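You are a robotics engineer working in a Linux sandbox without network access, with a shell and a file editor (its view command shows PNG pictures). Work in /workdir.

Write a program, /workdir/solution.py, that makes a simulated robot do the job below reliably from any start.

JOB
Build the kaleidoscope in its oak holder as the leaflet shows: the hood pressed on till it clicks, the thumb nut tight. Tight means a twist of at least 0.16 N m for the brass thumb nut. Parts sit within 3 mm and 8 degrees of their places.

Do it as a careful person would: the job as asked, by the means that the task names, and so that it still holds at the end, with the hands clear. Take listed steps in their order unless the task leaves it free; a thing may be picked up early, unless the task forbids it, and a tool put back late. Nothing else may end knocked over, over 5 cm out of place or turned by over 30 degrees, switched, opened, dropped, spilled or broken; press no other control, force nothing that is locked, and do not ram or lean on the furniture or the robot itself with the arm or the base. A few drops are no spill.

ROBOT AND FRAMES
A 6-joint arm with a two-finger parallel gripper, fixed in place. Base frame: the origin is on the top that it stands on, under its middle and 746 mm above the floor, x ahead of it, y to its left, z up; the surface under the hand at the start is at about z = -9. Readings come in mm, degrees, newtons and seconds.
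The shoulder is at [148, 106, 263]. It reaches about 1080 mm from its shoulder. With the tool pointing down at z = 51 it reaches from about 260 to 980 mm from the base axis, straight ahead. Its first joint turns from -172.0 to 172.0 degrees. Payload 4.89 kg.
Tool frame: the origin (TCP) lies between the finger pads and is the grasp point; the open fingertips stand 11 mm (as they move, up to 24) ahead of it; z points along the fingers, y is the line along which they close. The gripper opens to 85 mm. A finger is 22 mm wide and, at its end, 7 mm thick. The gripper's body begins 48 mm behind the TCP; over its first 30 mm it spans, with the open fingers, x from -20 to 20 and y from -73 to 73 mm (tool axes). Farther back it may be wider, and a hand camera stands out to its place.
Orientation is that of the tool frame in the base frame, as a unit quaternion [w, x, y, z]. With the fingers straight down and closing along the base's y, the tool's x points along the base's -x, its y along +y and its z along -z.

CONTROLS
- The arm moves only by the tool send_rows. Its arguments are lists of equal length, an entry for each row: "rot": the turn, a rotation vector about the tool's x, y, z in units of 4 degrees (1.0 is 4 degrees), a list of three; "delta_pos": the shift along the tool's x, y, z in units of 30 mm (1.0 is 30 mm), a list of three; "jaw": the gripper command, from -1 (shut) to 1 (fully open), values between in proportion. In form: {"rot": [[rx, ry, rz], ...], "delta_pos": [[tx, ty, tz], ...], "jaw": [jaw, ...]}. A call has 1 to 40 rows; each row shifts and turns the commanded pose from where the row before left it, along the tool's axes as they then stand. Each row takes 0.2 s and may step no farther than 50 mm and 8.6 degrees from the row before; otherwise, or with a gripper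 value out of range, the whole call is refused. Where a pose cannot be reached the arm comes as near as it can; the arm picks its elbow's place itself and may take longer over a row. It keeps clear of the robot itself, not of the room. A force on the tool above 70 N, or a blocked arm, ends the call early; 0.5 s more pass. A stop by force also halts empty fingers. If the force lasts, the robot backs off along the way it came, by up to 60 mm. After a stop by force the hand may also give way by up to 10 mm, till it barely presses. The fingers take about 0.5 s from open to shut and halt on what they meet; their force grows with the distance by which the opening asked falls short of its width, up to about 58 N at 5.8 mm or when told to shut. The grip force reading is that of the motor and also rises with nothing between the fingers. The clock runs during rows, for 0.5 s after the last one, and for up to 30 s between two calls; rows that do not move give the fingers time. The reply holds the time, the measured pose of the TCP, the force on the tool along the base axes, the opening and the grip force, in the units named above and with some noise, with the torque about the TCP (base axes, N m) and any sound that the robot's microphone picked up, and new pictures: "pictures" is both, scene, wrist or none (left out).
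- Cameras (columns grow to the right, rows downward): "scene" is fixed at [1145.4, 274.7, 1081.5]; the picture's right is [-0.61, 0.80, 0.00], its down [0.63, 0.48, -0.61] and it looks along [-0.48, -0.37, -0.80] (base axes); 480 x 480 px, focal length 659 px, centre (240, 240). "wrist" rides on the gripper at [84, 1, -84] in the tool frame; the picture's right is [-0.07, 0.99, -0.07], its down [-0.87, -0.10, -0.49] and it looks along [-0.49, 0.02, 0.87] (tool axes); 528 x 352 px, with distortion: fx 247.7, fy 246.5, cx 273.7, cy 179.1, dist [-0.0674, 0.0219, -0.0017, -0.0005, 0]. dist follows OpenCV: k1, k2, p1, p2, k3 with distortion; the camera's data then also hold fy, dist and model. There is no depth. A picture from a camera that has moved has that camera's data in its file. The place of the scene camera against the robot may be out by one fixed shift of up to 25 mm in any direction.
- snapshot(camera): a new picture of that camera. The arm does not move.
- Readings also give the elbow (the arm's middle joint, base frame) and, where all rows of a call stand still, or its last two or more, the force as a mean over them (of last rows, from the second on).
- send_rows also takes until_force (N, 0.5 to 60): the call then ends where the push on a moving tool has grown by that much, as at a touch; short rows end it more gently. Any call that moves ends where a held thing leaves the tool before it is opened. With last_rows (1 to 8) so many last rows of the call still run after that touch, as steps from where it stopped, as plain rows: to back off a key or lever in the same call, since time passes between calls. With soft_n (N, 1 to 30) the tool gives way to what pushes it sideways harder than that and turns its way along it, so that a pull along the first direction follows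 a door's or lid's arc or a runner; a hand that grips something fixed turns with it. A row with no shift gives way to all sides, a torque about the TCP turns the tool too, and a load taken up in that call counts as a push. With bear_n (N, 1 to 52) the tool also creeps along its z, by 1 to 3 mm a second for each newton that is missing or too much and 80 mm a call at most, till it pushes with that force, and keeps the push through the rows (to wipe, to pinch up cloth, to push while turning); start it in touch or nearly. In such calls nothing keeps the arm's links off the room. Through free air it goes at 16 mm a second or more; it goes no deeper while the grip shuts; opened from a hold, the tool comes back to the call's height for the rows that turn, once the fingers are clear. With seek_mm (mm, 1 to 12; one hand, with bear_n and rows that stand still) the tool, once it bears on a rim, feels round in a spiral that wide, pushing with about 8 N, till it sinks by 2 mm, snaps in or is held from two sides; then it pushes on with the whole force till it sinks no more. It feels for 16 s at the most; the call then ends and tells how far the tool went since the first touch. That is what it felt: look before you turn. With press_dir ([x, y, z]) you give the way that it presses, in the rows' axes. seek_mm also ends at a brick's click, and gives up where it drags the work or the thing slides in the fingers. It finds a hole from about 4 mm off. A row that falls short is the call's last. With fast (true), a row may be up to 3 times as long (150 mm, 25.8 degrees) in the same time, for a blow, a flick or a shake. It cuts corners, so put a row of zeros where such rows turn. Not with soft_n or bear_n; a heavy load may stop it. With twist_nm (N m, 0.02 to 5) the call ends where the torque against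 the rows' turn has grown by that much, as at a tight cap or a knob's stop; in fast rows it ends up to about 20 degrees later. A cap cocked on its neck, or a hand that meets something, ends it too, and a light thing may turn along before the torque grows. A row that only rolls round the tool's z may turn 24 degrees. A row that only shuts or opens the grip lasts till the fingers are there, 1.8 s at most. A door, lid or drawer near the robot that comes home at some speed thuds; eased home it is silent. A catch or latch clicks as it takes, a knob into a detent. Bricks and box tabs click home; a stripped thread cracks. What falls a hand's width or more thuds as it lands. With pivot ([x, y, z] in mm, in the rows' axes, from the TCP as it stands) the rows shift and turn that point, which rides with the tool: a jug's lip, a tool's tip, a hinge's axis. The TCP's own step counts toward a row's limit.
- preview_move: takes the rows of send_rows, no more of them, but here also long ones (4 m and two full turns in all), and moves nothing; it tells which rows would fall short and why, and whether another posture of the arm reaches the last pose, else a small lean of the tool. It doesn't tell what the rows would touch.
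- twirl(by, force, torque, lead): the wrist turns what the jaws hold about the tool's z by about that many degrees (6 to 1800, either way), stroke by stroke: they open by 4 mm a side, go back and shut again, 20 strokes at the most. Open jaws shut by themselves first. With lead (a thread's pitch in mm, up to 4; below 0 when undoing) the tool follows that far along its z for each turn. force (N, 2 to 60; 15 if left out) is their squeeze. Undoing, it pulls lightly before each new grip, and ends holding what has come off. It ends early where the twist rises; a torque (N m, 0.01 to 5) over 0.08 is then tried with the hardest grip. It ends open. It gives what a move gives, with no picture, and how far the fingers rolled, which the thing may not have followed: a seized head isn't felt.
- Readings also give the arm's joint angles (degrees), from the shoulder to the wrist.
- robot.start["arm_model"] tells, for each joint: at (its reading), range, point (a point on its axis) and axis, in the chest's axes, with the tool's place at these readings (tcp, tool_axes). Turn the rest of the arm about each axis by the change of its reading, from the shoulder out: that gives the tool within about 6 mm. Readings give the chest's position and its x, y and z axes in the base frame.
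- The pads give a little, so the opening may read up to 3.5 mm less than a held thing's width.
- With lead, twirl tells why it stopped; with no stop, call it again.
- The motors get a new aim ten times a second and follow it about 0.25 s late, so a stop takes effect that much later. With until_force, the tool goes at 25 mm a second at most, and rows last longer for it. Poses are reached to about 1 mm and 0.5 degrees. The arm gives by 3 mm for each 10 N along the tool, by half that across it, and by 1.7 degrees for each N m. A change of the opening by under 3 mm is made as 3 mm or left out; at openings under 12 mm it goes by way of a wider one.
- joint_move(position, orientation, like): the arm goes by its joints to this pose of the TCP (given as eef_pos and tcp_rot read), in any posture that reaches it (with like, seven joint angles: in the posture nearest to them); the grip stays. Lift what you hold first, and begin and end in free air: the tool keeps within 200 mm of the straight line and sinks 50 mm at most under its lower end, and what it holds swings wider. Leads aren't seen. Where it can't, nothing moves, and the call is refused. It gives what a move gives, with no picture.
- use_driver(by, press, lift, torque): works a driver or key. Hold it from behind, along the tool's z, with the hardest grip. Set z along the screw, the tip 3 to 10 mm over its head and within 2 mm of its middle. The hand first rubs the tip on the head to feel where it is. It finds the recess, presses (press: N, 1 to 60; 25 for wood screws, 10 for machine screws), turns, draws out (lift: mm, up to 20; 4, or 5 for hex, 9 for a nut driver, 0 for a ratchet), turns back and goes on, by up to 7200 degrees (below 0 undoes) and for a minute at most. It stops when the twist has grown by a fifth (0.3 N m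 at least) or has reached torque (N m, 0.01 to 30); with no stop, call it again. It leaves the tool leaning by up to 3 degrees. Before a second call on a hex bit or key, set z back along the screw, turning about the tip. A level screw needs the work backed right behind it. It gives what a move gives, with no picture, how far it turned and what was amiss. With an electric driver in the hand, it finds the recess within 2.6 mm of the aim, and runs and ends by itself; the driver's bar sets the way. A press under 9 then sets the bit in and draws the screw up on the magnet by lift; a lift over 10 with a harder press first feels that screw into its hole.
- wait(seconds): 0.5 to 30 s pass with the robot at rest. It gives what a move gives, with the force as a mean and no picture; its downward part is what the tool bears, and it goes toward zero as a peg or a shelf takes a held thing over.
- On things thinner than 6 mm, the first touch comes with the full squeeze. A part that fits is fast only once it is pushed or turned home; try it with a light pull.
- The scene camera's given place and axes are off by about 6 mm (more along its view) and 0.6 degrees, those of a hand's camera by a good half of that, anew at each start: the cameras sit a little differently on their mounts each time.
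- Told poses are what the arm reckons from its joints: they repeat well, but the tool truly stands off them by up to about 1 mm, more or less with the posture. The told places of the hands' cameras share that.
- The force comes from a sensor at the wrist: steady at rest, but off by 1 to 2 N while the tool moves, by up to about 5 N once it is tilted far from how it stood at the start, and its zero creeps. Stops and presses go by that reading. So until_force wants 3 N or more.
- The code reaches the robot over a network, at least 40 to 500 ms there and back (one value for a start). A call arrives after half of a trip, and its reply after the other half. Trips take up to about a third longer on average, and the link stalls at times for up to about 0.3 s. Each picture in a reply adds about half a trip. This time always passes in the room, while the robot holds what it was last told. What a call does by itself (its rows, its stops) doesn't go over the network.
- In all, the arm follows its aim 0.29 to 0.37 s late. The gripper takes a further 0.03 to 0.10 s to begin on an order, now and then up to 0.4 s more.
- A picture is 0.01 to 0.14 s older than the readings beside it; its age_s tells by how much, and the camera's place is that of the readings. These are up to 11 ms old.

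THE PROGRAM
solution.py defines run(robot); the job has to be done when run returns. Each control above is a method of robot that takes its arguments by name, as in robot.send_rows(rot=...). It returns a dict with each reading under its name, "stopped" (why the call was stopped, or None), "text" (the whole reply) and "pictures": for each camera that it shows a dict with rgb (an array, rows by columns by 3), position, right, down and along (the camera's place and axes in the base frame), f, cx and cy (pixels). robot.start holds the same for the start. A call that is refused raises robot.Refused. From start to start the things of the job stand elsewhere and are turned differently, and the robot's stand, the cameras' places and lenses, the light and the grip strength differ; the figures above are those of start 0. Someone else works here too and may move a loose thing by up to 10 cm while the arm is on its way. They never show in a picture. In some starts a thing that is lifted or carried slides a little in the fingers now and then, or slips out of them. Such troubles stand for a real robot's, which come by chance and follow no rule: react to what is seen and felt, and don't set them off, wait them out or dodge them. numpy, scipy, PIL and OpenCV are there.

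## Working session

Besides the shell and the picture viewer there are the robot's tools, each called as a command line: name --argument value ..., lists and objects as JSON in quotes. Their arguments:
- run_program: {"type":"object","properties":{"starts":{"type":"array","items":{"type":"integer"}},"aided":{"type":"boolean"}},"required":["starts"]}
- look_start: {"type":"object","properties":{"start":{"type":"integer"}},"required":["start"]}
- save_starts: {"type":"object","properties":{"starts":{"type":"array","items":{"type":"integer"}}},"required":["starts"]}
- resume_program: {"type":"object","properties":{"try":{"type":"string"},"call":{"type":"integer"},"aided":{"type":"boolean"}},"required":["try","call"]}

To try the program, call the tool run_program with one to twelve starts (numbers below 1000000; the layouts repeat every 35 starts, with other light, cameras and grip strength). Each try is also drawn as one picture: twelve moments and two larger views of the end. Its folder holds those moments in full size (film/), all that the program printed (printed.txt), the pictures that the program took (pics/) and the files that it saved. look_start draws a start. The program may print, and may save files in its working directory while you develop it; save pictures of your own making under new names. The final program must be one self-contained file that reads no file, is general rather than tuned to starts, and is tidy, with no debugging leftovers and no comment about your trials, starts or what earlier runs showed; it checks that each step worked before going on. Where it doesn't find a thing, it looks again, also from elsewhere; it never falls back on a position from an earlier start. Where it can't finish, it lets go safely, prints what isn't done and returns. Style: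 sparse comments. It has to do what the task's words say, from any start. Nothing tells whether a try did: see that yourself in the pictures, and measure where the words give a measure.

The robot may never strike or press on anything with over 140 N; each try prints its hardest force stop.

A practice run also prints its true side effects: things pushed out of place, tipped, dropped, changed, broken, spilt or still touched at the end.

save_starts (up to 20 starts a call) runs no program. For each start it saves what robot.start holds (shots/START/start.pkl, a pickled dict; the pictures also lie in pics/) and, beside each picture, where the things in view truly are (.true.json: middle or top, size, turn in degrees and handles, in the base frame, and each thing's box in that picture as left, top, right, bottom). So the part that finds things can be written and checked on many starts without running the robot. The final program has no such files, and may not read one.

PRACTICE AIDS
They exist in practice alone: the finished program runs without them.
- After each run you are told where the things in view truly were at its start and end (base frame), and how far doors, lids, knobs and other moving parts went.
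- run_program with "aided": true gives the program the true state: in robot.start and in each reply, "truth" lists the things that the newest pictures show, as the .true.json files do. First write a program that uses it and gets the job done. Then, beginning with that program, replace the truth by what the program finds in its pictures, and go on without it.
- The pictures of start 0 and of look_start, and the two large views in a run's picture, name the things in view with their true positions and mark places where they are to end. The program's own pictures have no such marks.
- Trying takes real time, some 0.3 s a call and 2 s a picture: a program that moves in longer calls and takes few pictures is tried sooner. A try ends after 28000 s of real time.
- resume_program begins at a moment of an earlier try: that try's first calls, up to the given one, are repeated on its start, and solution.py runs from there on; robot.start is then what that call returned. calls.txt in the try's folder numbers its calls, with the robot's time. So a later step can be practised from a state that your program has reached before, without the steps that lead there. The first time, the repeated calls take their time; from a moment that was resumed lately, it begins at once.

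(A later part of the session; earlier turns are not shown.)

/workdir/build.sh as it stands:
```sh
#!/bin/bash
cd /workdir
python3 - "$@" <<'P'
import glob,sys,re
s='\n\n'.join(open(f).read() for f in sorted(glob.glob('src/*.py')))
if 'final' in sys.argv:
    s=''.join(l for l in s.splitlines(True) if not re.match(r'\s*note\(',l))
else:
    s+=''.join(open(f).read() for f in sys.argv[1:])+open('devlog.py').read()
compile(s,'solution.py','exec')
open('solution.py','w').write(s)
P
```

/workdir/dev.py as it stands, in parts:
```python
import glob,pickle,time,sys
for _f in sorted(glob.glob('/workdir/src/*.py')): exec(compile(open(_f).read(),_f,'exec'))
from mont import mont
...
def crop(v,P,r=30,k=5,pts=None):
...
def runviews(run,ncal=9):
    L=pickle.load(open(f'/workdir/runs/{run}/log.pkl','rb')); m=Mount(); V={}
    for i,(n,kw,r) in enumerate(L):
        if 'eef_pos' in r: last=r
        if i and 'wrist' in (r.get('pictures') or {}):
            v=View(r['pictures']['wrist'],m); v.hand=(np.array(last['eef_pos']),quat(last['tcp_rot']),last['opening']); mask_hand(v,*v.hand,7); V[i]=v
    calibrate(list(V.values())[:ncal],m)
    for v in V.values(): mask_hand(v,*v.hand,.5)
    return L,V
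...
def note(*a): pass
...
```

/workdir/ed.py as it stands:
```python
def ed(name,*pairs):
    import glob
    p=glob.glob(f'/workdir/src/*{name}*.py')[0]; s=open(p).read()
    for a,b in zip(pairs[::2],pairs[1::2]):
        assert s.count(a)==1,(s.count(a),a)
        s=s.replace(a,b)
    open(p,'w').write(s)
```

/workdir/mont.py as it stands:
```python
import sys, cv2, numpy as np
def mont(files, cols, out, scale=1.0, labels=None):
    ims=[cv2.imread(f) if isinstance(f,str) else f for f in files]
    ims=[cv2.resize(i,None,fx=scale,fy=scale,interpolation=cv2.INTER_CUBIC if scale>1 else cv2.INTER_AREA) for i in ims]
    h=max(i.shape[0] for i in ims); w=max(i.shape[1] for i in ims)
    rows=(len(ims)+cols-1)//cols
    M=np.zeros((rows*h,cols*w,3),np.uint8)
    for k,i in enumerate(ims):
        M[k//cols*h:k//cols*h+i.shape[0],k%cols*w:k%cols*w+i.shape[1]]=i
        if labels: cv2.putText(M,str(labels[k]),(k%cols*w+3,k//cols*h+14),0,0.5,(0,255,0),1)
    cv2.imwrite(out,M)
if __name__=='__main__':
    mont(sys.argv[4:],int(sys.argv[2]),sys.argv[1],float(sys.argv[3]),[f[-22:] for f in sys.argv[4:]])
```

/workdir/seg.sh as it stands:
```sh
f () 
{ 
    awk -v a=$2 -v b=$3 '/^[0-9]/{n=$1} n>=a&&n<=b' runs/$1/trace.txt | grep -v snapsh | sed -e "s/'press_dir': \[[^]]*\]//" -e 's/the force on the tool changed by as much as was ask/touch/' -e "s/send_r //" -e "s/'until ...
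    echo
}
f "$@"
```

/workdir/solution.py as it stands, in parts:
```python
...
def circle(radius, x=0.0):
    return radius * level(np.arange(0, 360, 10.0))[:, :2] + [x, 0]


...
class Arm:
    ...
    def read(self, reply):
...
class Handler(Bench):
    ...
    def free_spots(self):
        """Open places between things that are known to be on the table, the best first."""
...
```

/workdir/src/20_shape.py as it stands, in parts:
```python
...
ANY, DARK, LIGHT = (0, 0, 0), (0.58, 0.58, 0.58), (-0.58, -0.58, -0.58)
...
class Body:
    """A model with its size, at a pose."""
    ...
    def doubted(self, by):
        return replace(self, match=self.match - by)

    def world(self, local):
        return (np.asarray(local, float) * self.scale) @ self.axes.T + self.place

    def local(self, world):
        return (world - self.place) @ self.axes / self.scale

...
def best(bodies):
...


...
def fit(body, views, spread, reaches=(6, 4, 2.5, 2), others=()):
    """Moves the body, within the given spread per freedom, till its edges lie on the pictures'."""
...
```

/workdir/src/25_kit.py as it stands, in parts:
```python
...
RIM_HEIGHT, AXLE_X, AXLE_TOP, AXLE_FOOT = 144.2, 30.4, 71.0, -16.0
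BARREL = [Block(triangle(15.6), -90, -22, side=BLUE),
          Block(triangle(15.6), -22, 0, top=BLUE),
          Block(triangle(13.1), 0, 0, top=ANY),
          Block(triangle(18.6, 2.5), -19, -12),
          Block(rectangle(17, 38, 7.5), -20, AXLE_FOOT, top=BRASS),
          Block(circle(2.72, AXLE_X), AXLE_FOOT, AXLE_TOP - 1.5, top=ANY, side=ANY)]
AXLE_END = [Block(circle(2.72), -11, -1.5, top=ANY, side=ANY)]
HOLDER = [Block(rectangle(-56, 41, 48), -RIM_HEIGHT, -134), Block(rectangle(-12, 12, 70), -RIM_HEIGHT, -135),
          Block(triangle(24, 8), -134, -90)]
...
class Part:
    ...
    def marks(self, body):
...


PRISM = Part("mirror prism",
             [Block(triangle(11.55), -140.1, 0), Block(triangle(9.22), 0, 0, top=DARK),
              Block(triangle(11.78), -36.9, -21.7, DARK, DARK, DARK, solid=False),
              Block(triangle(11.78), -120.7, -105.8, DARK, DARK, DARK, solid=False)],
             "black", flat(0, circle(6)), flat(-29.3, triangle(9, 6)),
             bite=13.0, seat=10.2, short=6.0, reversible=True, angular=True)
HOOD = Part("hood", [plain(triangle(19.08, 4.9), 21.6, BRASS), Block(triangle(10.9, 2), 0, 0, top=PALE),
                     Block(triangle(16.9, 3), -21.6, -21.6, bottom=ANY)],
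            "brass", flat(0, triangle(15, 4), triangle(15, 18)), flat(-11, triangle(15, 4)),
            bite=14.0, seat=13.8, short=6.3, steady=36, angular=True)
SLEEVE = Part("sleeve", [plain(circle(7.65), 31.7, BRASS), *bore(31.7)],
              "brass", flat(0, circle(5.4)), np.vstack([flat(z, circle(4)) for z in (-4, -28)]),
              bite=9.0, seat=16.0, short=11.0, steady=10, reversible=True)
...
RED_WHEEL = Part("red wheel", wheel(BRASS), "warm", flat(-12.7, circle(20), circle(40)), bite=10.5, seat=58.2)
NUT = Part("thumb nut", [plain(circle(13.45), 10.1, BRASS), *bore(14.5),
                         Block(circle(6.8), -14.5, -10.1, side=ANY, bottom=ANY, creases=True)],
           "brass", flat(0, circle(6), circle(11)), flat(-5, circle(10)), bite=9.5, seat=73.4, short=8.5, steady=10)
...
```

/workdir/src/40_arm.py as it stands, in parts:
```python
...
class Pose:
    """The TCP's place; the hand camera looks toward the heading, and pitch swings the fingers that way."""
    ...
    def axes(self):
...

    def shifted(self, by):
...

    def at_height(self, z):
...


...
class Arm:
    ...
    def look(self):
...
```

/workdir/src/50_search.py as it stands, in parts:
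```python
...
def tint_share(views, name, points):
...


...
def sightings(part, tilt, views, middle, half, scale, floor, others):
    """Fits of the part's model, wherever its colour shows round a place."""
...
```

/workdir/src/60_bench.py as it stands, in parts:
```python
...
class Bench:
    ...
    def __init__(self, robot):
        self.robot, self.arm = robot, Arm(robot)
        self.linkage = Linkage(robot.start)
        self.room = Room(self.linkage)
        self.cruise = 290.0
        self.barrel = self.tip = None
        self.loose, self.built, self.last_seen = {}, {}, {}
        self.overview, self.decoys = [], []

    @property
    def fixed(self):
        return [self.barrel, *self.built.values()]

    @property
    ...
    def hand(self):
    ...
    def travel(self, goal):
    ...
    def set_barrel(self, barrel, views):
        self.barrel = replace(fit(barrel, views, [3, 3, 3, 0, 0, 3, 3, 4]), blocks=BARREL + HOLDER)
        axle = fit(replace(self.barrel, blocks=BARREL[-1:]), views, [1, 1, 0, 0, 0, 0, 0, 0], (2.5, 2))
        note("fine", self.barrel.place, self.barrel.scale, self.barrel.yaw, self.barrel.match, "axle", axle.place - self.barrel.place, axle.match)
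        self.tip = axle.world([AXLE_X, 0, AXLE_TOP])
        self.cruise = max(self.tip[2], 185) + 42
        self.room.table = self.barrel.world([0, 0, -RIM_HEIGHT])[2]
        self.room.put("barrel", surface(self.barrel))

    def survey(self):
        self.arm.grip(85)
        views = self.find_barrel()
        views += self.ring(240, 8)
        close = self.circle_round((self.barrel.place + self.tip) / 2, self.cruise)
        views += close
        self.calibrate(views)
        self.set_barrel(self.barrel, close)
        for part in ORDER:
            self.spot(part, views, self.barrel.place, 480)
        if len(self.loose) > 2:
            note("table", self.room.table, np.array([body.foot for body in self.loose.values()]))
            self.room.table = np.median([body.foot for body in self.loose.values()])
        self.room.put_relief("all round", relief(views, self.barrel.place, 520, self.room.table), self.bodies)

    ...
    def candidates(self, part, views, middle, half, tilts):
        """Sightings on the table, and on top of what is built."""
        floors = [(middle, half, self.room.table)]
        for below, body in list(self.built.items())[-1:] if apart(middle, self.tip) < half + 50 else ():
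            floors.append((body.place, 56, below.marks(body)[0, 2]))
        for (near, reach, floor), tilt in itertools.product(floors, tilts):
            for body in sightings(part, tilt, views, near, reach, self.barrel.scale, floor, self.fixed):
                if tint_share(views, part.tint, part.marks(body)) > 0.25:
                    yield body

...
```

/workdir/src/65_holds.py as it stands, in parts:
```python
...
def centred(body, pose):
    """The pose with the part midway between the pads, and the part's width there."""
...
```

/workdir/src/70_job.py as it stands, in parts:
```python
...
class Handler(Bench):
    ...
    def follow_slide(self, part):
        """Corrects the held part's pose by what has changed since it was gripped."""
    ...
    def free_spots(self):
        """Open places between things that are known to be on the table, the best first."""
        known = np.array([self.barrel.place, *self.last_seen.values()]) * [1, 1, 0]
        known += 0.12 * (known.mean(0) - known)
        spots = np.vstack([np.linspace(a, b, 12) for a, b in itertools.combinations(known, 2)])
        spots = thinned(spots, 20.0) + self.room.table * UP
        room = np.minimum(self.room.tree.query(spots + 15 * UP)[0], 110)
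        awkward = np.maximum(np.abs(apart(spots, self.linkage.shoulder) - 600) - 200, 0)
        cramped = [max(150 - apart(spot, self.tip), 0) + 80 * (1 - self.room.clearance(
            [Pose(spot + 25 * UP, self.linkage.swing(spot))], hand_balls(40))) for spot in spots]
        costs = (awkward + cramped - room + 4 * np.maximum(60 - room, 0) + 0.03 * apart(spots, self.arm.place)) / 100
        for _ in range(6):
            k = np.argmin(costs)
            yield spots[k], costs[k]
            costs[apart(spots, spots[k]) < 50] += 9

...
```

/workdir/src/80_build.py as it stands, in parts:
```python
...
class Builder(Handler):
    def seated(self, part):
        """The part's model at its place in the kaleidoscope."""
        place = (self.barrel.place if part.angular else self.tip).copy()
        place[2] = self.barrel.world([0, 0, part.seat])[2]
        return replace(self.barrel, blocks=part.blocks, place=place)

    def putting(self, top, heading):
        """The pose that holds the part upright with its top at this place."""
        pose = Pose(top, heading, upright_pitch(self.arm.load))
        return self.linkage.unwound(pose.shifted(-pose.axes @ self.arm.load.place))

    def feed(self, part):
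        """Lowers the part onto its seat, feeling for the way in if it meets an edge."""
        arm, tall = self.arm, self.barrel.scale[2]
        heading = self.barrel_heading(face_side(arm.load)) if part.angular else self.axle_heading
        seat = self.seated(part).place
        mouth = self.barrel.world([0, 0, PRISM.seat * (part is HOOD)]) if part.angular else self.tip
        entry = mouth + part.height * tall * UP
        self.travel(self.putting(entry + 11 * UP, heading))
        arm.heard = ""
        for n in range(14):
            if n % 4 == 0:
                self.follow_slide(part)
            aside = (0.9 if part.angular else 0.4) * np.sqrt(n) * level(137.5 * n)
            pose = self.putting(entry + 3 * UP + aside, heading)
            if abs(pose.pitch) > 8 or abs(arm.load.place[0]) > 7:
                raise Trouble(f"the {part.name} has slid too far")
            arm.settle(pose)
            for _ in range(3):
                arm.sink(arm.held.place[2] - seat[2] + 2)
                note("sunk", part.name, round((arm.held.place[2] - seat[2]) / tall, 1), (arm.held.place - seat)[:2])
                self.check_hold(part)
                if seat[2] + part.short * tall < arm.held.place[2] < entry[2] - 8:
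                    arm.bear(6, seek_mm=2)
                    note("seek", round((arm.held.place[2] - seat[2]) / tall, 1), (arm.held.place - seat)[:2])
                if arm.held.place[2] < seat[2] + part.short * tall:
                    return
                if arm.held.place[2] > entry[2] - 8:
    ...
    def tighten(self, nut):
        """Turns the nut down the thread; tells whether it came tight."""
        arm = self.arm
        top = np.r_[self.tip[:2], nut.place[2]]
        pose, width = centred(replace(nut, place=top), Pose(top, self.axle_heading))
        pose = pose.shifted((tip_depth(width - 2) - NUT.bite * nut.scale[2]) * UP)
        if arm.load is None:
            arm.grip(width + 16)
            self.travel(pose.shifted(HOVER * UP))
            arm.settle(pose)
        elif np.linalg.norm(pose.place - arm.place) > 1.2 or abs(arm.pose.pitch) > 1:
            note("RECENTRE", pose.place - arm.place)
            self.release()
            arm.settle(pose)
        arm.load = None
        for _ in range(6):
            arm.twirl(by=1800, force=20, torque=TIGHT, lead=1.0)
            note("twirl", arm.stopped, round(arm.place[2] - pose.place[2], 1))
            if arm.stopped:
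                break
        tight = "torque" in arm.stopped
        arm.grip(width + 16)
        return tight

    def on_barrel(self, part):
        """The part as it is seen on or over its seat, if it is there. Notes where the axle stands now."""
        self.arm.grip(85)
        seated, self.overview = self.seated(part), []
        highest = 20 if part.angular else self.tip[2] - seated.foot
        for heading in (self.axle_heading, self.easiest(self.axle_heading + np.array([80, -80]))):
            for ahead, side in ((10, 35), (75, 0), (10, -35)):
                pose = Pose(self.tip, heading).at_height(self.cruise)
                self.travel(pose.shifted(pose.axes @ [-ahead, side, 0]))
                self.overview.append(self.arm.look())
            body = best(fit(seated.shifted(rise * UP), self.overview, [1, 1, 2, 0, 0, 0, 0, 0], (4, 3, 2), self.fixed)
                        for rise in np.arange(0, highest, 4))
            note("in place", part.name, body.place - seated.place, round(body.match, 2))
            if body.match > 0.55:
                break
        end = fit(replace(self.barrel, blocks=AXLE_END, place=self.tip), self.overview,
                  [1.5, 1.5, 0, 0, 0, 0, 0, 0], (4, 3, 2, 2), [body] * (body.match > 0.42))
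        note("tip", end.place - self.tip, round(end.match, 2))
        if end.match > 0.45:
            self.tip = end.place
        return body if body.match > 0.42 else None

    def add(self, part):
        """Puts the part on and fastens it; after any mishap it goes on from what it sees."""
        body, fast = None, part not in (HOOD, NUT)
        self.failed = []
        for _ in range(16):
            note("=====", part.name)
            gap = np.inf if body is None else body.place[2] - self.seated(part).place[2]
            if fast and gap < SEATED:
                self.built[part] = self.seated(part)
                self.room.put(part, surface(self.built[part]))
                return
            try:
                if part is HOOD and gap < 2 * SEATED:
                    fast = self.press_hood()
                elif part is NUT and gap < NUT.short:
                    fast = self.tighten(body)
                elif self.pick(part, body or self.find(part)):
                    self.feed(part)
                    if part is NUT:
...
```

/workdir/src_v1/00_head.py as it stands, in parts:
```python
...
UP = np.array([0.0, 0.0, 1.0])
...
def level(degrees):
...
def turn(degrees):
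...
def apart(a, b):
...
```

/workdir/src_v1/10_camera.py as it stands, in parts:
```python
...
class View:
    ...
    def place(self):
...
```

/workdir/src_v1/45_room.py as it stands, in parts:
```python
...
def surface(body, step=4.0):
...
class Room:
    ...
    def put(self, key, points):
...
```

View /workdir/runs/011_start37/film.png

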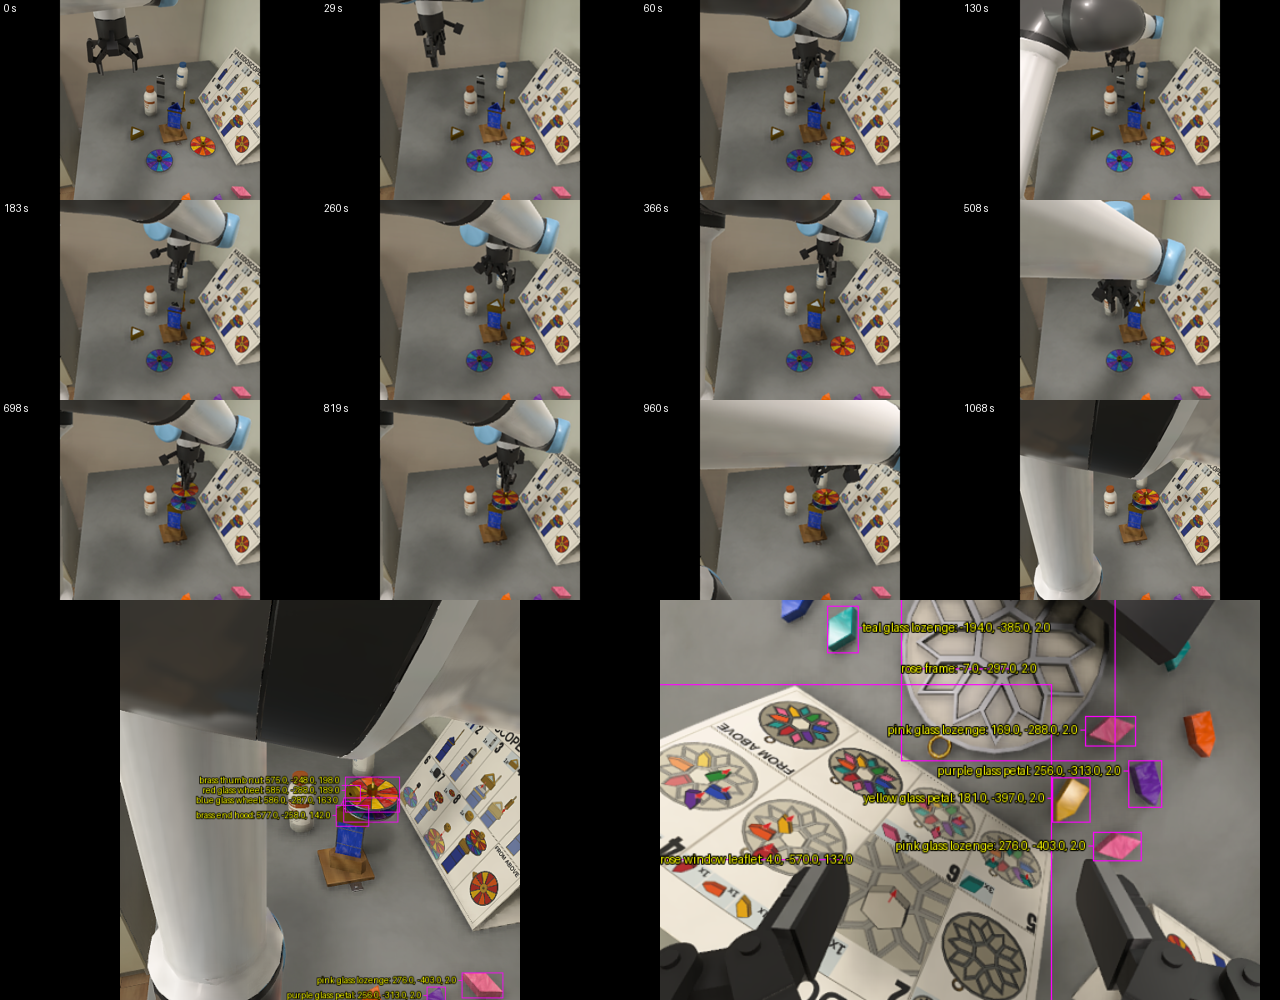

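```bash
cd /workdir && for s in 37 56; do grep -E '^# (tip|fine|sunk|seek|in place|pressed|calib)' runs/011_start$s/trace.txt | grep -v 'thumb' | cut -c1-140| head -36; echo; done; ./seg.sh 011_start37 488 501; ./seg.sh 011_start37 422 427; cat > t10.py <<'E'
from dev import *
L,V=runviews('011_start37',22)
k=[i for i in V if 380<i<516]; print(k)
tip=np.array([585,-288,212.])
mont([crop(V[i],tip,50,3) for i in (385,387,389,421,471,505,507,509)],4,'tmp/a.png')
E
python3 t10.py
```

```text
# calibrate 336 [ 3.09 -1.39  1.99  0.18  0.06  0.27] 0.28935389659294636
# fine [ 583.1  -248.35  138.42] [1.03 1.03 1.01] -87.68261239402143 0.7075027921502429 axle [ 0.05 -0.13  0.  ] 0.7686206842343226
# calibrate 1818 [ 3.23 -1.25 -0.46  0.14  0.05  0.27] 0.33365786152566
# fine [ 583.43 -248.67  138.04] [1.04 1.04 1.01] -87.47315729572676 0.7389365561042028 axle [ 0.2  -0.08  0.  ] 0.7668953733362066
# sunk mirror prism -0.1 [ 0.07 -0.97]
# in place mirror prism [ 1.71 -0.54 -0.73] 0.93
# tip [ 0.25 -0.03  0.  ] 0.75
# sunk hood 2.0 [-0.08  0.14]
# in place hood [0.51 0.42 1.16] 0.79
# tip [ 0.44 -0.2   0.  ] 0.76
# pressed snap 52 -1.2615488678491715
# in place hood [ 1.04 -0.31  0.01] 0.8
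# tip [ 0.3  -0.09  0.  ] 0.75
# in place sleeve [-0.51 -0.44 -0.58] 0.28
# in place sleeve [-0.52 -0.34 -0.33] 0.25
# tip [-0.19 -0.26  0.  ] 0.67
# sunk sleeve 74.4 [ 0.61 -0.11]
# seek 0.1 [-0.58 -1.24]
# in place sleeve [-0.08  0.84 -0.03] 0.68
# tip [0.02 0.31 0.  ] 0.69
# in place blue wheel [-0.41 -0.31 -0.37] 0.86
# tip [-0.58 -0.42  0.  ] 0.74
# sunk spacer 25.2 [-0.14 -0.65]
# seek -0.8 [ 0.47 -2.54]
# in place spacer [ 0.49  0.67 -0.08] 0.64
# tip [-0.18  0.25  0.  ] 0.67
# sunk red wheel 16.7 [ 0.15 -0.57]
# seek -0.1 [0.11 0.01]
# in place red wheel [ 0.67 -2.97 -0.43] 0.65
# tip [-0.16  1.43  0.  ] 0.43
# tip [ 0.36 -0.87  0.  ] 0.4

# calibrate 578 [ 3.83 -1.64  4.69  0.17  0.05  0.05] 0.27403979269721196
# fine [ 229.59 -677.53  123.43] [0.92 0.92 0.83] -137.99013378253852 0.7875757714882683 axle [ 0.02 -0.07  0.  ] 0.8480809149347077
# calibrate 1930 [ 3.85 -1.67  5.83  0.18  0.06  0.02] 0.308548590912684
# fine [ 229.71 -677.26  122.61] [0.92 0.92 0.84] -137.86088914171228 0.7607002956227512 axle [-0.02 -0.07  0.  ] 0.8009492093976739
# sunk mirror prism 1.3 [-0.05 -0.4 ]
# in place mirror prism [ 0.47 -1.72 -0.57] 0.95
# tip [ 0.05 -0.33  0.  ] 0.83
# sunk hood 0.7 [-0.19 -0.21]
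# in place hood [ 0.13 -0.2   0.09] 0.9
# tip [-0.19  0.04  0.  ] 0.8
# pressed snap 12 -0.9452508587508532
# in place hood [ 0.2  -0.44 -0.29] 0.88
# tip [ 0.08 -0.12  0.  ] 0.88
# sunk sleeve 6.0 [-0.02 -0.15]
# in place sleeve [ 0.49 -0.27 -0.53] 0.72
# tip [ 0.18 -0.36  0.  ] 0.83
# sunk blue wheel 41.5 [ 0.14 -0.5 ]
# seek -1.3 [-0.24 -0.66]
# in place blue wheel [ 0.32 -0.26  0.15] 0.9
# tip [-0.01 -0.1   0.  ] 0.84
# sunk spacer 24.7 [-0.32 -0.32]
# seek -1.2 [-1.23 -1.76]
# in place spacer [ 0.49  0.96 -0.13] 0.67
# tip [0.15 0.89 0.  ] 0.87
# sunk red wheel 16.6 [0.33 0.15]
# seek -0.2 [-0.07 -0.05]
# in place red wheel [ 0.5   0.44 -0.06] 0.71
# tip [-0.48  0.08  0.  ] 0.55
# tip [ 0.3  -0.48  0.  ] 0.57

488 12 {5} 870.1 [585.3, -281.6, 237.9] F [0.1, -1.3, 1.2] T [0.14, 0.04, 0.03] o 28.1 18.9 stopped in row 6: touche 
# sunk thumb nut 11.0 [ 0.33 -0.77]
# PECK
489 3  871.4 [585.9, -281.7, 246.9] F [0.8, -0.1, -0.1] T [-0.02, 0.14, -0.01] o 28.1 18.8  
490 3 {7} 872.8 [585.1, -279.5, 246.9] F [0.1, -1.7, 0.1] T [0.21, 0.0, 0.0] o 28.1 18.1  
491 2 {5} 873.9 [585.9, -279.6, 244.4] F [-0.5, -1.2, 1.2] T [0.14, -0.05, 0.01] o 28.1 18.9  
492 2 {5} 875.1 [585.0, -279.7, 243.6] F [0.3, -1.4, 0.4] T [0.17, 0.05, 0.0] o 28.1 18.7  
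493 2 {5} 876.2 [585.3, -279.8, 242.2] F [0.2, -1.0, 0.6] T [0.11, 0.04, 0.01] o 28.1 18.6  
494 12 {5} 878.5 [585.7, -278.9, 233.6] F [-1.5, -0.9, 1.3] T [0.14, -0.17, 0.02] o 28.1 18.4 stopped in row 8: touche 
# sunk thumb nut 6.8 [0.63 1.91]
# RECENTRE [-0.63 -1.87  0.14]
495 3  880.1 [585.6, -278.8, 233.6] F [-0.6, -0.8, 0.8] T [0.1, -0.09, 0.02] o 44.4 0.0  
496 3 {7} 881.4 [585.3, -281.7, 238.2] F [-0.3, -1.2, 1.3] T [0.15, -0.04, 0.01] o 44.4 0.0  
497 2 {5} 882.6 [584.7, -280.5, 237.0] F [0.3, -1.3, 0.8] T [0.15, 0.06, 0.0] o 44.4 0.0  
498 2 {5} 883.7 [585.5, -280.5, 235.1] F [-0.2, 0.0, 1.3] T [-0.04, 0.0, 0.01] o 44.4 0.1  
499 2 {5} 884.9 [585.2, -280.7, 233.3] F [-0.9, -1.2, 1.5] T [0.14, -0.11, 0.01] o 44.4 0.0  
500 twirl 0 {'by': 1800, 'force': 20, 'torque': 0.22, 'lead': 1.0} 887.4 [585.2, -280.7, 233.3] F [-0.9, -1.2, 1.6] T [0.14, -0.11, 0.01] o 0.0 26.2 the jaws are shut, and hold nothing {'fin
# twirl the jaws are shut, and hold nothing -0.4
501 3  889.2 [585.2, -280.6, 233.2] F [-0.8, -1.1, 1.7] T [0.13, -0.1, 0.01] o 44.4 0.0  

422 3 {7} 784.5 [585.3, -280.9, 246.8] F [-0.7, -0.9, 0.9] T [0.1, -0.08, 0.0] o 28.3 19.6  
423 2 {5} 785.6 [585.0, -280.8, 244.7] F [-0.5, -1.2, 0.7] T [0.15, -0.06, 0.0] o 28.3 19.5  
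424 2 {5} 786.7 [584.9, -280.7, 243.6] F [-0.6, -0.9, 0.2] T [0.13, -0.08, 0.02] o 28.3 19.9  
425 2 {5} 787.9 [585.1, -280.7, 241.6] F [-0.6, -0.8, 0.5] T [0.11, -0.08, 0.0] o 28.3 19.4  
426 12 {5} 789.8 [585.0, -280.8, 238.3] F [0.1, -0.4, 1.2] T [0.04, 0.03, 0.0] o 28.3 19.7 stopped in row 7: touche 
# sunk thumb nut 11.4 [-0.05 -0.09]
# PECK
427 3  791.1 [584.9, -280.8, 247.1] F [-0.1, -0.3, 0.2] T [0.01, 0.01, -0.01] o 28.3 19.7  

[386, 388, 390, 393, 395, 397, 399, 401, 403, 407, 409, 415, 417, 421, 446, 471, 505, 507, 509, 511, 513, 515]Traceback (most recent call last):
  File "/workdir/t10.py", line 5, in <module>
    mont([crop(V[i],tip,50,3) for i in (385,387,389,421,471,505,507,509)],4,'tmp/a.png')
               ~^^^
KeyError: 385
```

View /workdir/tmp/a.png

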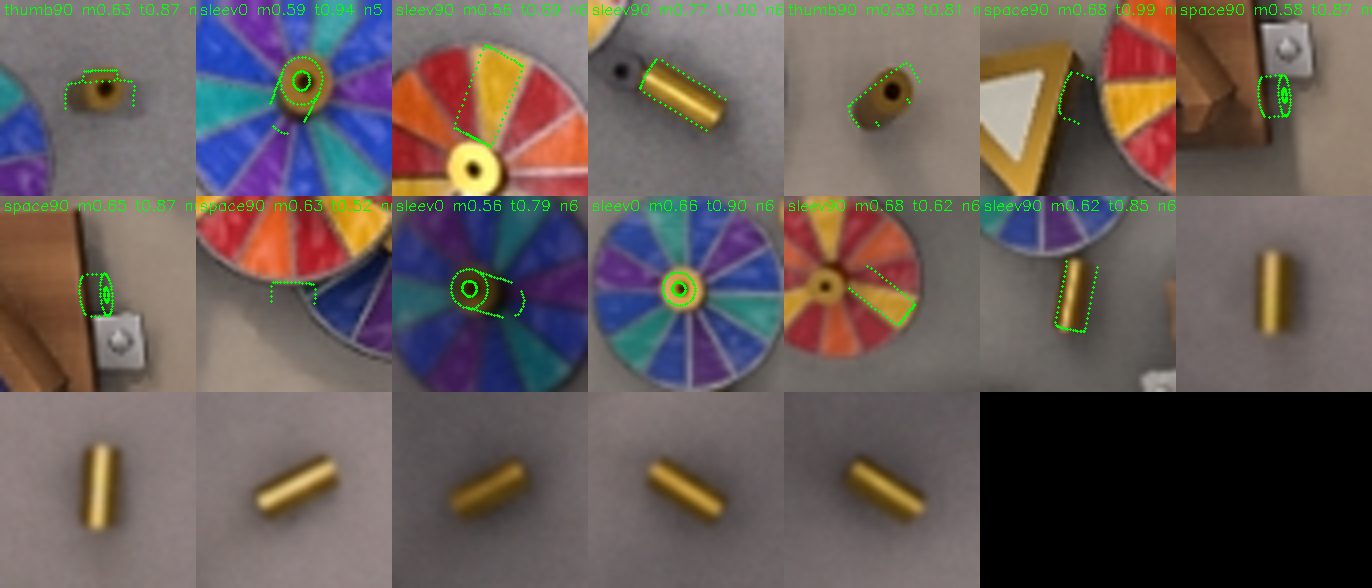

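```bash
cd /workdir && cat > t10.py <<'E'
from dev import *
L,V=runviews('011_start37',22)
sc=np.array([1.04,1.04,1.01])
for ks in ((386,388,390),(505,507,509),(511,513,515)):
    W=[V[i] for i in ks]
    b=Body(RED_WHEEL.blocks,sc,np.array([585,-285,196.5]),np.eye(3))
    b=fit(b,W,[4,4,2,3,3,0,0,0],(10,8,6,4,3,2)); print(b.place,b.axes[:,2]*57.3,b.match)
    e=fit(Body(AXLE_END,sc,b.world([0,0,12.8]),b.axes),W,[1,1,0,0,0,0,0,0],(3,2,2)); print(e.place,e.match)
tip=np.array([585,-285,208.])
mont([crop(V[i],tip,50,3) for i in (386,388,390,421,471,505,507,509)],4,'tmp/a.png')
E
python3 t10.py; ./seg.sh 011_start37 374 384
```

```text
[ 585.78 -283.85  196.65] [ 0.26 -1.17 57.29] 0.6373540854153267
[ 585.68 -284.21  209.57] 0.5572761774738542
[ 585.13 -287.42  196.3 ] [-0.86  0.44 57.29] 0.6521119617104555
[ 584.76 -288.35  209.22] 0.63965189001204
[ 584.94 -287.19  196.37] [-1.03  0.44 57.29] 0.4742125009250573
[ 584.41 -287.79  209.3 ] 0.5676271752309519
# in hand [-0.13  0.14 -0.36] 0.22 0.95
375 3 {7} 698.3 [584.9, -280.8, 248.5] F [-0.4, -1.2, -0.5] T [0.14, -0.05, 0.01] o 19.1 19.9  
376 2 {5} 699.5 [586.0, -280.2, 246.1] F [-0.3, -1.1, -0.8] T [0.12, -0.04, 0.02] o 19.1 19.8  
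377 2 {5} 700.6 [584.9, -281.1, 245.3] F [-0.4, -0.8, -0.6] T [0.07, -0.05, 0.02] o 19.1 20.3  
378 2 {5} 701.8 [585.0, -280.9, 243.5] F [-0.3, -0.9, -0.3] T [0.11, -0.05, 0.0] o 19.1 20.0  
379 24 {5} 705.5 [585.2, -281.4, 227.9] F [-0.4, -1.0, 1.2] T [0.11, -0.05, 0.02] o 19.1 20.2 stopped in row 16: touch 
# sunk red wheel 16.7 [ 0.15 -0.57]
380 10 {'bear_n': 6, , 'seek_mm': 2} 715.8 [585.2, -280.7, 210.9] F [-0.8, -0.5, 1.6] T [0.05, -0.12, 0.03] o 19.1 20.1 stopped in row 10: it sank and bears again, or is held from two sides;
# seek -0.1 [0.11 0.01]
381 3  717.4 [585.3, -280.7, 210.9] F [-1.3, -0.5, 0.9] T [0.05, -0.17, 0.03] o 34.7 0.1  
382 4  718.9 [585.5, -280.7, 251.7] F [-0.4, -0.5, -0.4] T [0.04, -0.06, 0.01] o 34.7 0.0  
383 3 {7} 720.2 [585.5, -280.7, 251.7] F [-0.4, -0.4, -0.4] T [0.03, -0.06, 0.01] o 34.7 0.1  
384 3  722.0 [585.5, -280.7, 251.6] F [-0.5, -1.0, -0.4] T [0.12, -0.09, 0.01] o 85.1 0.1  
```

View /workdir/tmp/a.png

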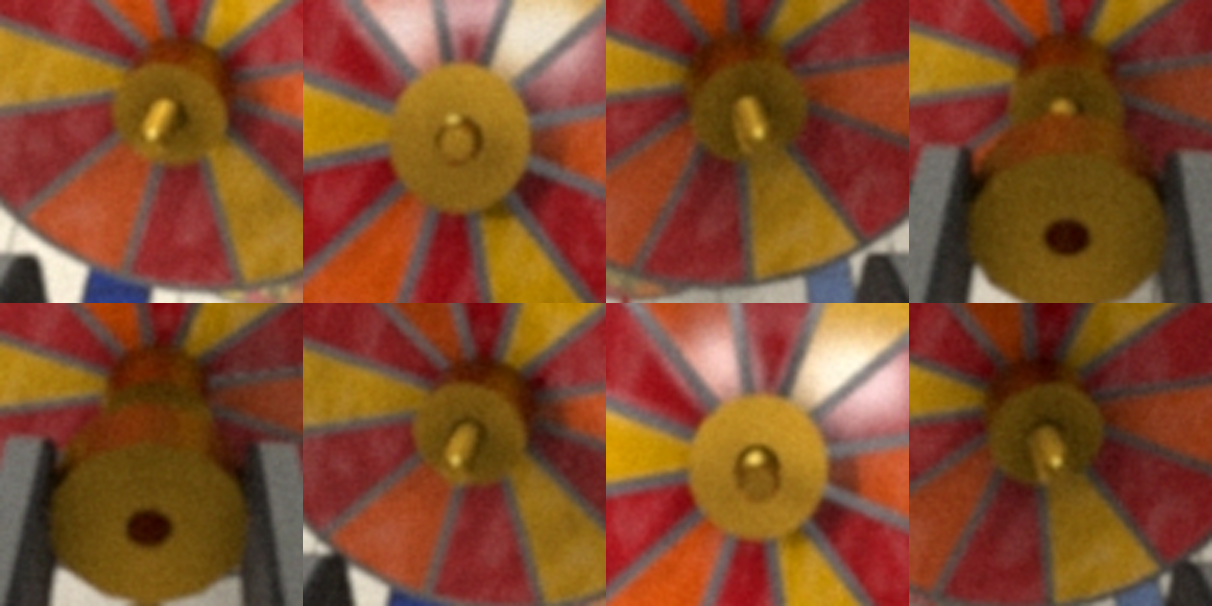

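```bash
cd /workdir
cat > replay.py <<'E'
import pickle,numpy as np,sys,types
np.set_printoptions(precision=2,suppress=True,linewidth=170)
class Stop(BaseException): pass
def replay(run,n,verbose=False,upgrade=False):
    L=pickle.load(open(f'/workdir/runs/{run}/log.pkl','rb'))
    m=types.ModuleType('sol'); sys.modules['sol']=m; G=m.__dict__
    exec(compile(open(f'/workdir/runs/{run}/solution.py').read(),f'/workdir/runs/{run}/solution.py','exec'),G)
    G['note']=print if verbose else lambda *a:0
    class R:
        start=L[0][2]; k=0
        class Refused(Exception): pass
        def __getattr__(s,name):
            def call(**kw):
                R.k+=1
                if R.k>n or R.k>=len(L): raise Stop
                assert L[R.k][0]==name,(R.k,name)
                return L[R.k][2]
            return call
    keep=[]; init=G['Builder'].__init__
    def I(s,r): keep.append(s); init(s,r)
    G['Builder'].__init__=I; G['print']=lambda *a,**k:0
    try: G['_run'](R())
    except Stop: pass
    B=keep[0]; G['note']=print; del G['print']
    if upgrade:
        import glob
        for f in sorted(glob.glob('/workdir/src/*.py')):
            if any(u in f for u in upgrade): exec(compile(open(f).read(),f,'exec'),G)
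        B.__class__=G['Builder']; B.room.__class__=G['Room']
    return B,G
def plot(B,out='/workdir/tmp/a.png',extra=(),half=420):
    import cv2
    im=np.full((2*half,2*half,3),255,np.uint8); c=B.barrel.place
    f=lambda p:(int(half-(p[1]-c[1])),int(half-(p[0]-c[0])))
    P=np.vstack(list(B.room.things.values())); P=P[np.argsort(P[:,2])]
    col=cv2.applyColorMap(np.uint8(np.clip(P[:,2]-B.room.table,0,255))[:,None],cv2.COLORMAP_JET)[:,0]
    for p,k in zip(P,col): cv2.circle(im,f(p),2,k.tolist(),-1)
    for p in extra: cv2.drawMarker(im,f(p),(0,0,0),0,10)
    cv2.imwrite(out,im)
E
cat > t10.py <<'E'
from replay import *
import time; t=time.time()
B,G=replay('011_start56',481); print(time.time()-t)
S=list(B.free_spots()); print(S)
plot(B,extra=[s for s,c in S],half=350)
E
python3 t10.py
```

```text
50.14007019996643
[(array([ 200. , -760. ,   -0.4]), np.float64(4.0199953890670335)), (array([ 240. , -680. ,   -0.4]), np.float64(6.38360714429724)), (array([ 200. , -760. ,   -0.4]), np.float64(13.019995389067034)), (array([ 240. , -680. ,   -0.4]), np.float64(15.38360714429724)), (array([ 200. , -760. ,   -0.4]), np.float64(22.019995389067034)), (array([ 240. , -680. ,   -0.4]), np.float64(24.38360714429724))]
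```

View /workdir/tmp/a.png

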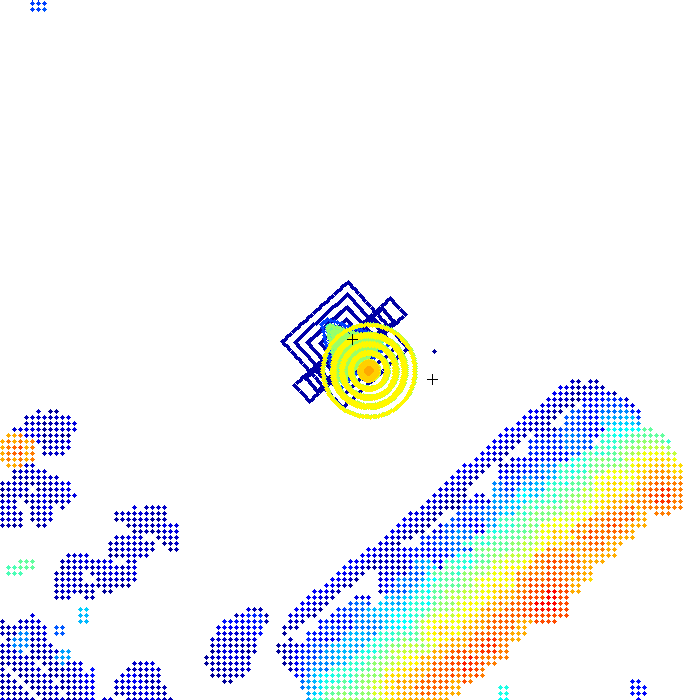

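```bash
cd /workdir && python3 - <<'E'
from ed import ed
ed('bench','''        self.barrel = self.tip = None
        self.loose, self.built, self.last_seen = {}, {}, {}
        self.overview, self.decoys = [], []

    @property
    def fixed(self):
        return [self.barrel, *self.built.values()]
''','''        self.barrel = self.holder = None
        self.loose, self.last_seen = {}, {}
        self.built, self.overview, self.decoys, self.on_table = [], [], [], []

    @property
    def tip(self):
        return self.barrel.world([AXLE_X, 0, AXLE_TOP])

    def seated(self, part):
        """The part's model at its place in the kaleidoscope."""
        return replace(self.barrel, blocks=part.blocks, place=self.barrel.world([AXLE_X * (not part.angular), 0, part.seat]))

    @property
    def fixed(self):
        return [self.barrel, self.holder, *map(self.seated, self.built)]
''','''        self.barrel = replace(fit(barrel, views, [3, 3, 3, 0, 0, 3, 3, 4]), blocks=BARREL + HOLDER)
        axle = fit(replace(self.barrel, blocks=BARREL[-1:]), views, [1, 1, 0, 0, 0, 0, 0, 0], (2.5, 2))
        note("fine", self.barrel.place, self.barrel.scale, self.barrel.yaw, self.barrel.match, "axle", axle.place - self.barrel.place, axle.match)
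        self.tip = axle.world([AXLE_X, 0, AXLE_TOP])
        self.cruise = max(self.tip[2], 185) + 42
        self.room.table = self.barrel.world([0, 0, -RIM_HEIGHT])[2]
        self.room.put("barrel", surface(self.barrel))
''','''        self.barrel = fit(barrel, views, [3, 3, 3, 0, 0, 3, 3, 4])
        note("fine", self.barrel.place, self.barrel.scale, self.barrel.yaw, self.barrel.match)
        self.holder = replace(self.barrel, blocks=HOLDER)
        self.cruise = max(self.tip[2], 185) + 42
        self.room.table = self.holder.foot
        self.map_barrel()

    def map_barrel(self):
        self.room.put("barrel", np.vstack([surface(body) for body in self.fixed]))
''','''        if len(self.loose) > 2:
''','''        self.on_table = [body.place * [1, 1, 0] for body in self.bodies]
        if len(self.loose) > 2:
''','''        for below, body in list(self.built.items())[-1:] if apart(middle, self.tip) < half + 50 else ():
            floors.append((body.place, 56, below.marks(body)[0, 2]))
''','''        if self.built and apart(middle, self.tip) < half + 50:
            below = self.seated(self.built[-1])
            floors.append((below.place, 56, self.built[-1].marks(below)[:, 2].mean()))
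''')
ed('job','''        known = np.array([self.barrel.place, *self.last_seen.values()]) * [1, 1, 0]
        known += 0.12 * (known.mean(0) - known)
''','''        known = 0.88 * np.array(self.on_table) + 0.12 * np.mean(self.on_table, 0)
''')
s=open('src/80_build.py').read()
a,b=s.index('    def seated('),s.index('    def putting(')
s=s[:a]+'''    def lean_to(self, model, seen):
        """Tips the barrel's model about its foot, so that a part of it comes to where it is seen."""
        foot = self.barrel.world([0, 0, -RIM_HEIGHT])
        tip = turn(np.degrees(np.cross(UP, seen - model)) / (model[2] - foot[2]))
        self.barrel = replace(self.barrel, place=foot + tip @ (self.barrel.place - foot), axes=tip @ self.barrel.axes)

    def follow_lean(self, views):
        """The barrel has play in its holder and leans as parts go on."""
        before = self.tip
        top = self.seated(self.built[-1]) if SLEEVE in self.built else replace(self.barrel, blocks=AXLE_END, place=self.tip)
        seen = best(fit(top.shifted([x, y, 0]), views, [3, 3, 0.3, 0, 0, 0, 0, 0]).doubted(0.01 * np.hypot(x, y))
                    for x, y in itertools.product((-4, 0, 4), repeat=2))
        if seen.match > 0.4:
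            self.lean_to(top.place, seen.place)
        end = fit(replace(self.barrel, blocks=AXLE_END, place=self.tip), views, [1, 1, 0, 0, 0, 0, 0, 0], (2.5, 2))
        note("lean", (seen.place - top.place), round(seen.match, 2), (end.place - self.tip)[:2], round(end.match, 2))
        if end.match > 0.45:
            self.lean_to(self.tip, (self.tip + end.place) / 2)

    def look_down(self, heading, height):
        """Pictures from right over the axle, past whatever is in the hand."""
        views = []
        for side in (35, -35):
            pose = Pose(self.tip, heading).at_height(height)
            self.travel(pose.shifted(pose.axes @ [-58, side, 0]))
            views.append(self.arm.look())
        return views

'''+s[b:]
open('src/80_build.py','w').write(s)
ed('build','''        before = self.tip
''','','''        seat = self.seated(part).place
        mouth = self.barrel.world([0, 0, PRISM.seat * (part is HOOD)]) if part.angular else self.tip
        entry = mouth + part.height * tall * UP
        self.travel(self.putting(entry + 11 * UP, heading))
        arm.heard = ""
        for n in range(14):
            if n % 4 == 0:
                self.follow_slide(part)
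            aside = (0.9 if part.angular else 0.4) * np.sqrt(n) * level(137.5 * n)
''','''        arm.heard = ""
        for n in range(15):
            if n % 3 == 0:
                if not part.angular:
                    self.follow_lean(self.look_down(heading, self.cruise + 22))
                mouth = self.barrel.world([0, 0, PRISM.seat * (part is HOOD)]) if part.angular else self.tip
                seat, entry = self.seated(part).place, mouth + part.height * tall * UP
                self.travel(self.putting(entry + 11 * UP, heading))
                self.follow_slide(part)
            aside = (0.9 if part.angular else 0.4) * np.sqrt(n) * level(137.5 * n)
''','''        top = np.r_[self.tip[:2], nut.place[2]]
        pose, width = centred(replace(nut, place=top), Pose(top, self.axle_heading))
''','''        pose, width = centred(nut, Pose(nut.place, self.axle_heading))
''','''np.linalg.norm(pose.place - arm.place) > 1.2 or abs(arm.pose.pitch) > 1:''','''np.linalg.norm(pose.place - arm.place) > 1.5 or abs(arm.pose.pitch) > 2:''',
'''        """The part as it is seen on or over its seat, if it is there. Notes where the axle stands now."""
''','''        """The part as it is seen on or over its seat, if it is there."""
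''','''            for ahead, side in ((10, 35), (75, 0), (10, -35)):
                pose = Pose(self.tip, heading).at_height(self.cruise)
                self.travel(pose.shifted(pose.axes @ [-ahead, side, 0]))
                self.overview.append(self.arm.look())
            body = best(fit(seated.shifted(rise * UP), self.overview, [1, 1, 2, 0, 0, 0, 0, 0], (4, 3, 2), self.fixed)
                        for rise in np.arange(0, highest, 4))
''','''            self.travel(Pose(self.tip, heading).at_height(self.cruise))
            self.overview += [self.arm.look(), *self.look_down(heading, self.cruise)]
            body = best(fit(seated.shifted(seated.axes @ [out, 0, rise]), self.overview, [3, 3, 2, 0, 0, 0, 0, 0],
                            others=self.fixed[:2]) for rise in np.arange(0, highest, 5) for out in (0, 5))
''','''        end = fit(replace(self.barrel, blocks=AXLE_END, place=self.tip), self.overview,
                  [1.5, 1.5, 0, 0, 0, 0, 0, 0], (4, 3, 2, 2), [body] * (body.match > 0.42))
        note("tip", end.place - self.tip, round(end.match, 2))
        if end.match > 0.45:
            self.tip = end.place
        return body if body.match > 0.42 else None
''','''        if body.match > 0.55 and not part.angular:
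            self.lean_to(seated.world([0, 0, seated.local(body.place)[2]]), body.place)
        return body if body.match > 0.42 else None
''','''                self.built[part] = self.seated(part)
                self.room.put(part, surface(self.built[part]))
''','''                self.built.append(part)
                self.map_barrel()
''')
E
cat > t10.py <<'E'
from dev import *
L,V=runviews('011_start37',22)
sc=np.array([1.04,1.04,1.01])
W=[V[i] for i in V if 515<i<=528]; print(len(W))
wheel_=Body(RED_WHEEL.blocks,sc,np.array([585,-287.4,196.3]),np.eye(3))
for tilt in (0,90,180):
    for b in sightings(NUT,tilt,W,wheel_.place,56,sc,183.5,[]): print(tilt,b.middle,round(b.match,2),round(tint_share(W,'brass',NUT.marks(b)),2))
mont([crop(v,[580,-270,190],60,3) for v in W+[V[505],V[513]]],4,'tmp/a.png')
E
python3 t10.py | sort -k1,1 | awk '$(NF-1)>0.25'
```

```text
0 [ 557.06 -291.06  193.13] 0.29 0.72
0 [ 573.24 -231.34  192.99] 0.29 0.62
0 [ 584.5  -287.4   191.71] 0.38 0.42
180 [ 547.36 -283.65  188.01] 0.28 0.78
180 [ 562.2  -227.93  188.67] 0.28 0.63
180 [ 605.05 -256.69  191.28] 0.28 0.77
6
90 [ 554.42 -289.51  196.14] 0.42 0.86
90 [ 573.76 -233.13  197.45] 0.48 0.39
90 [ 587.71 -285.2   196.77] 0.35 0.34
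90 [ 608.73 -323.55  196.37] 0.36 0.35
90 [ 610.11 -259.19  196.67] 0.32 0.74
```

View /workdir/tmp/a.png

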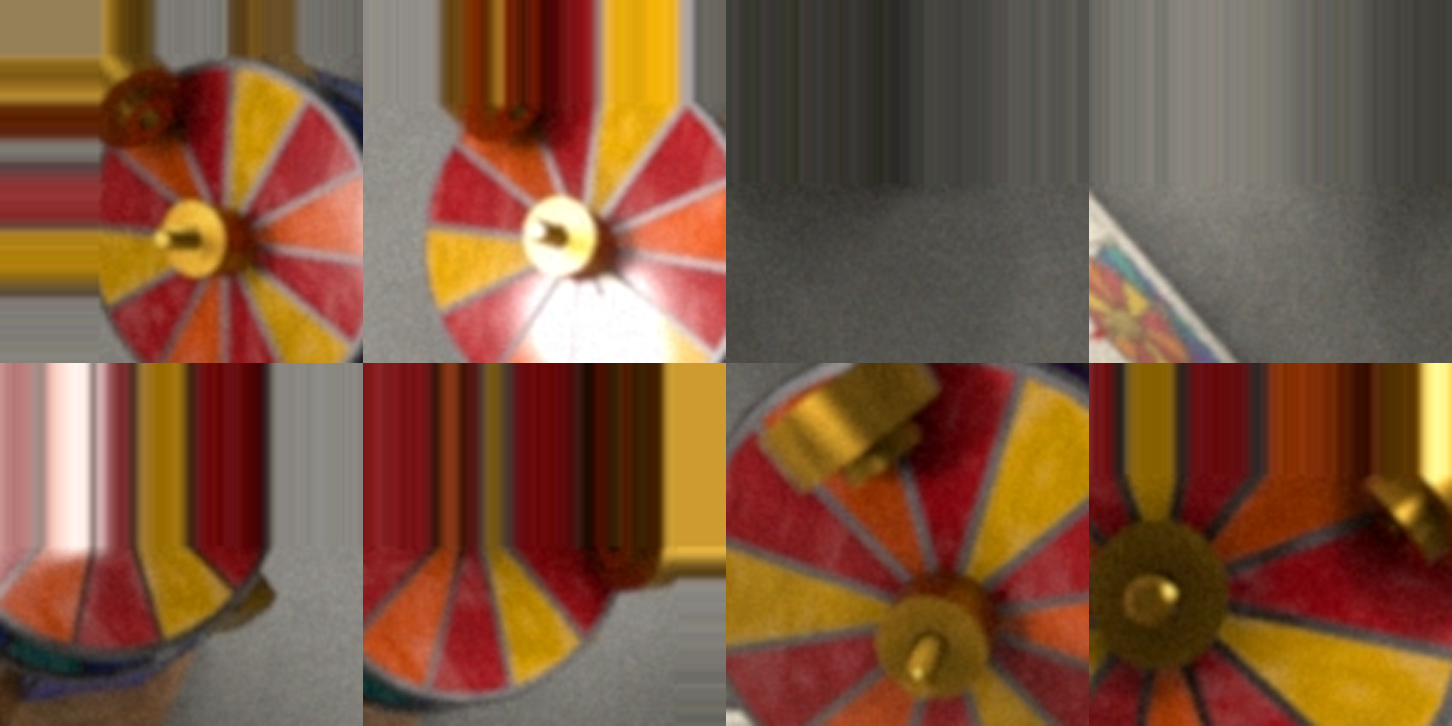

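```bash
cd /workdir && ./build.sh
```

```text
(no output)
```

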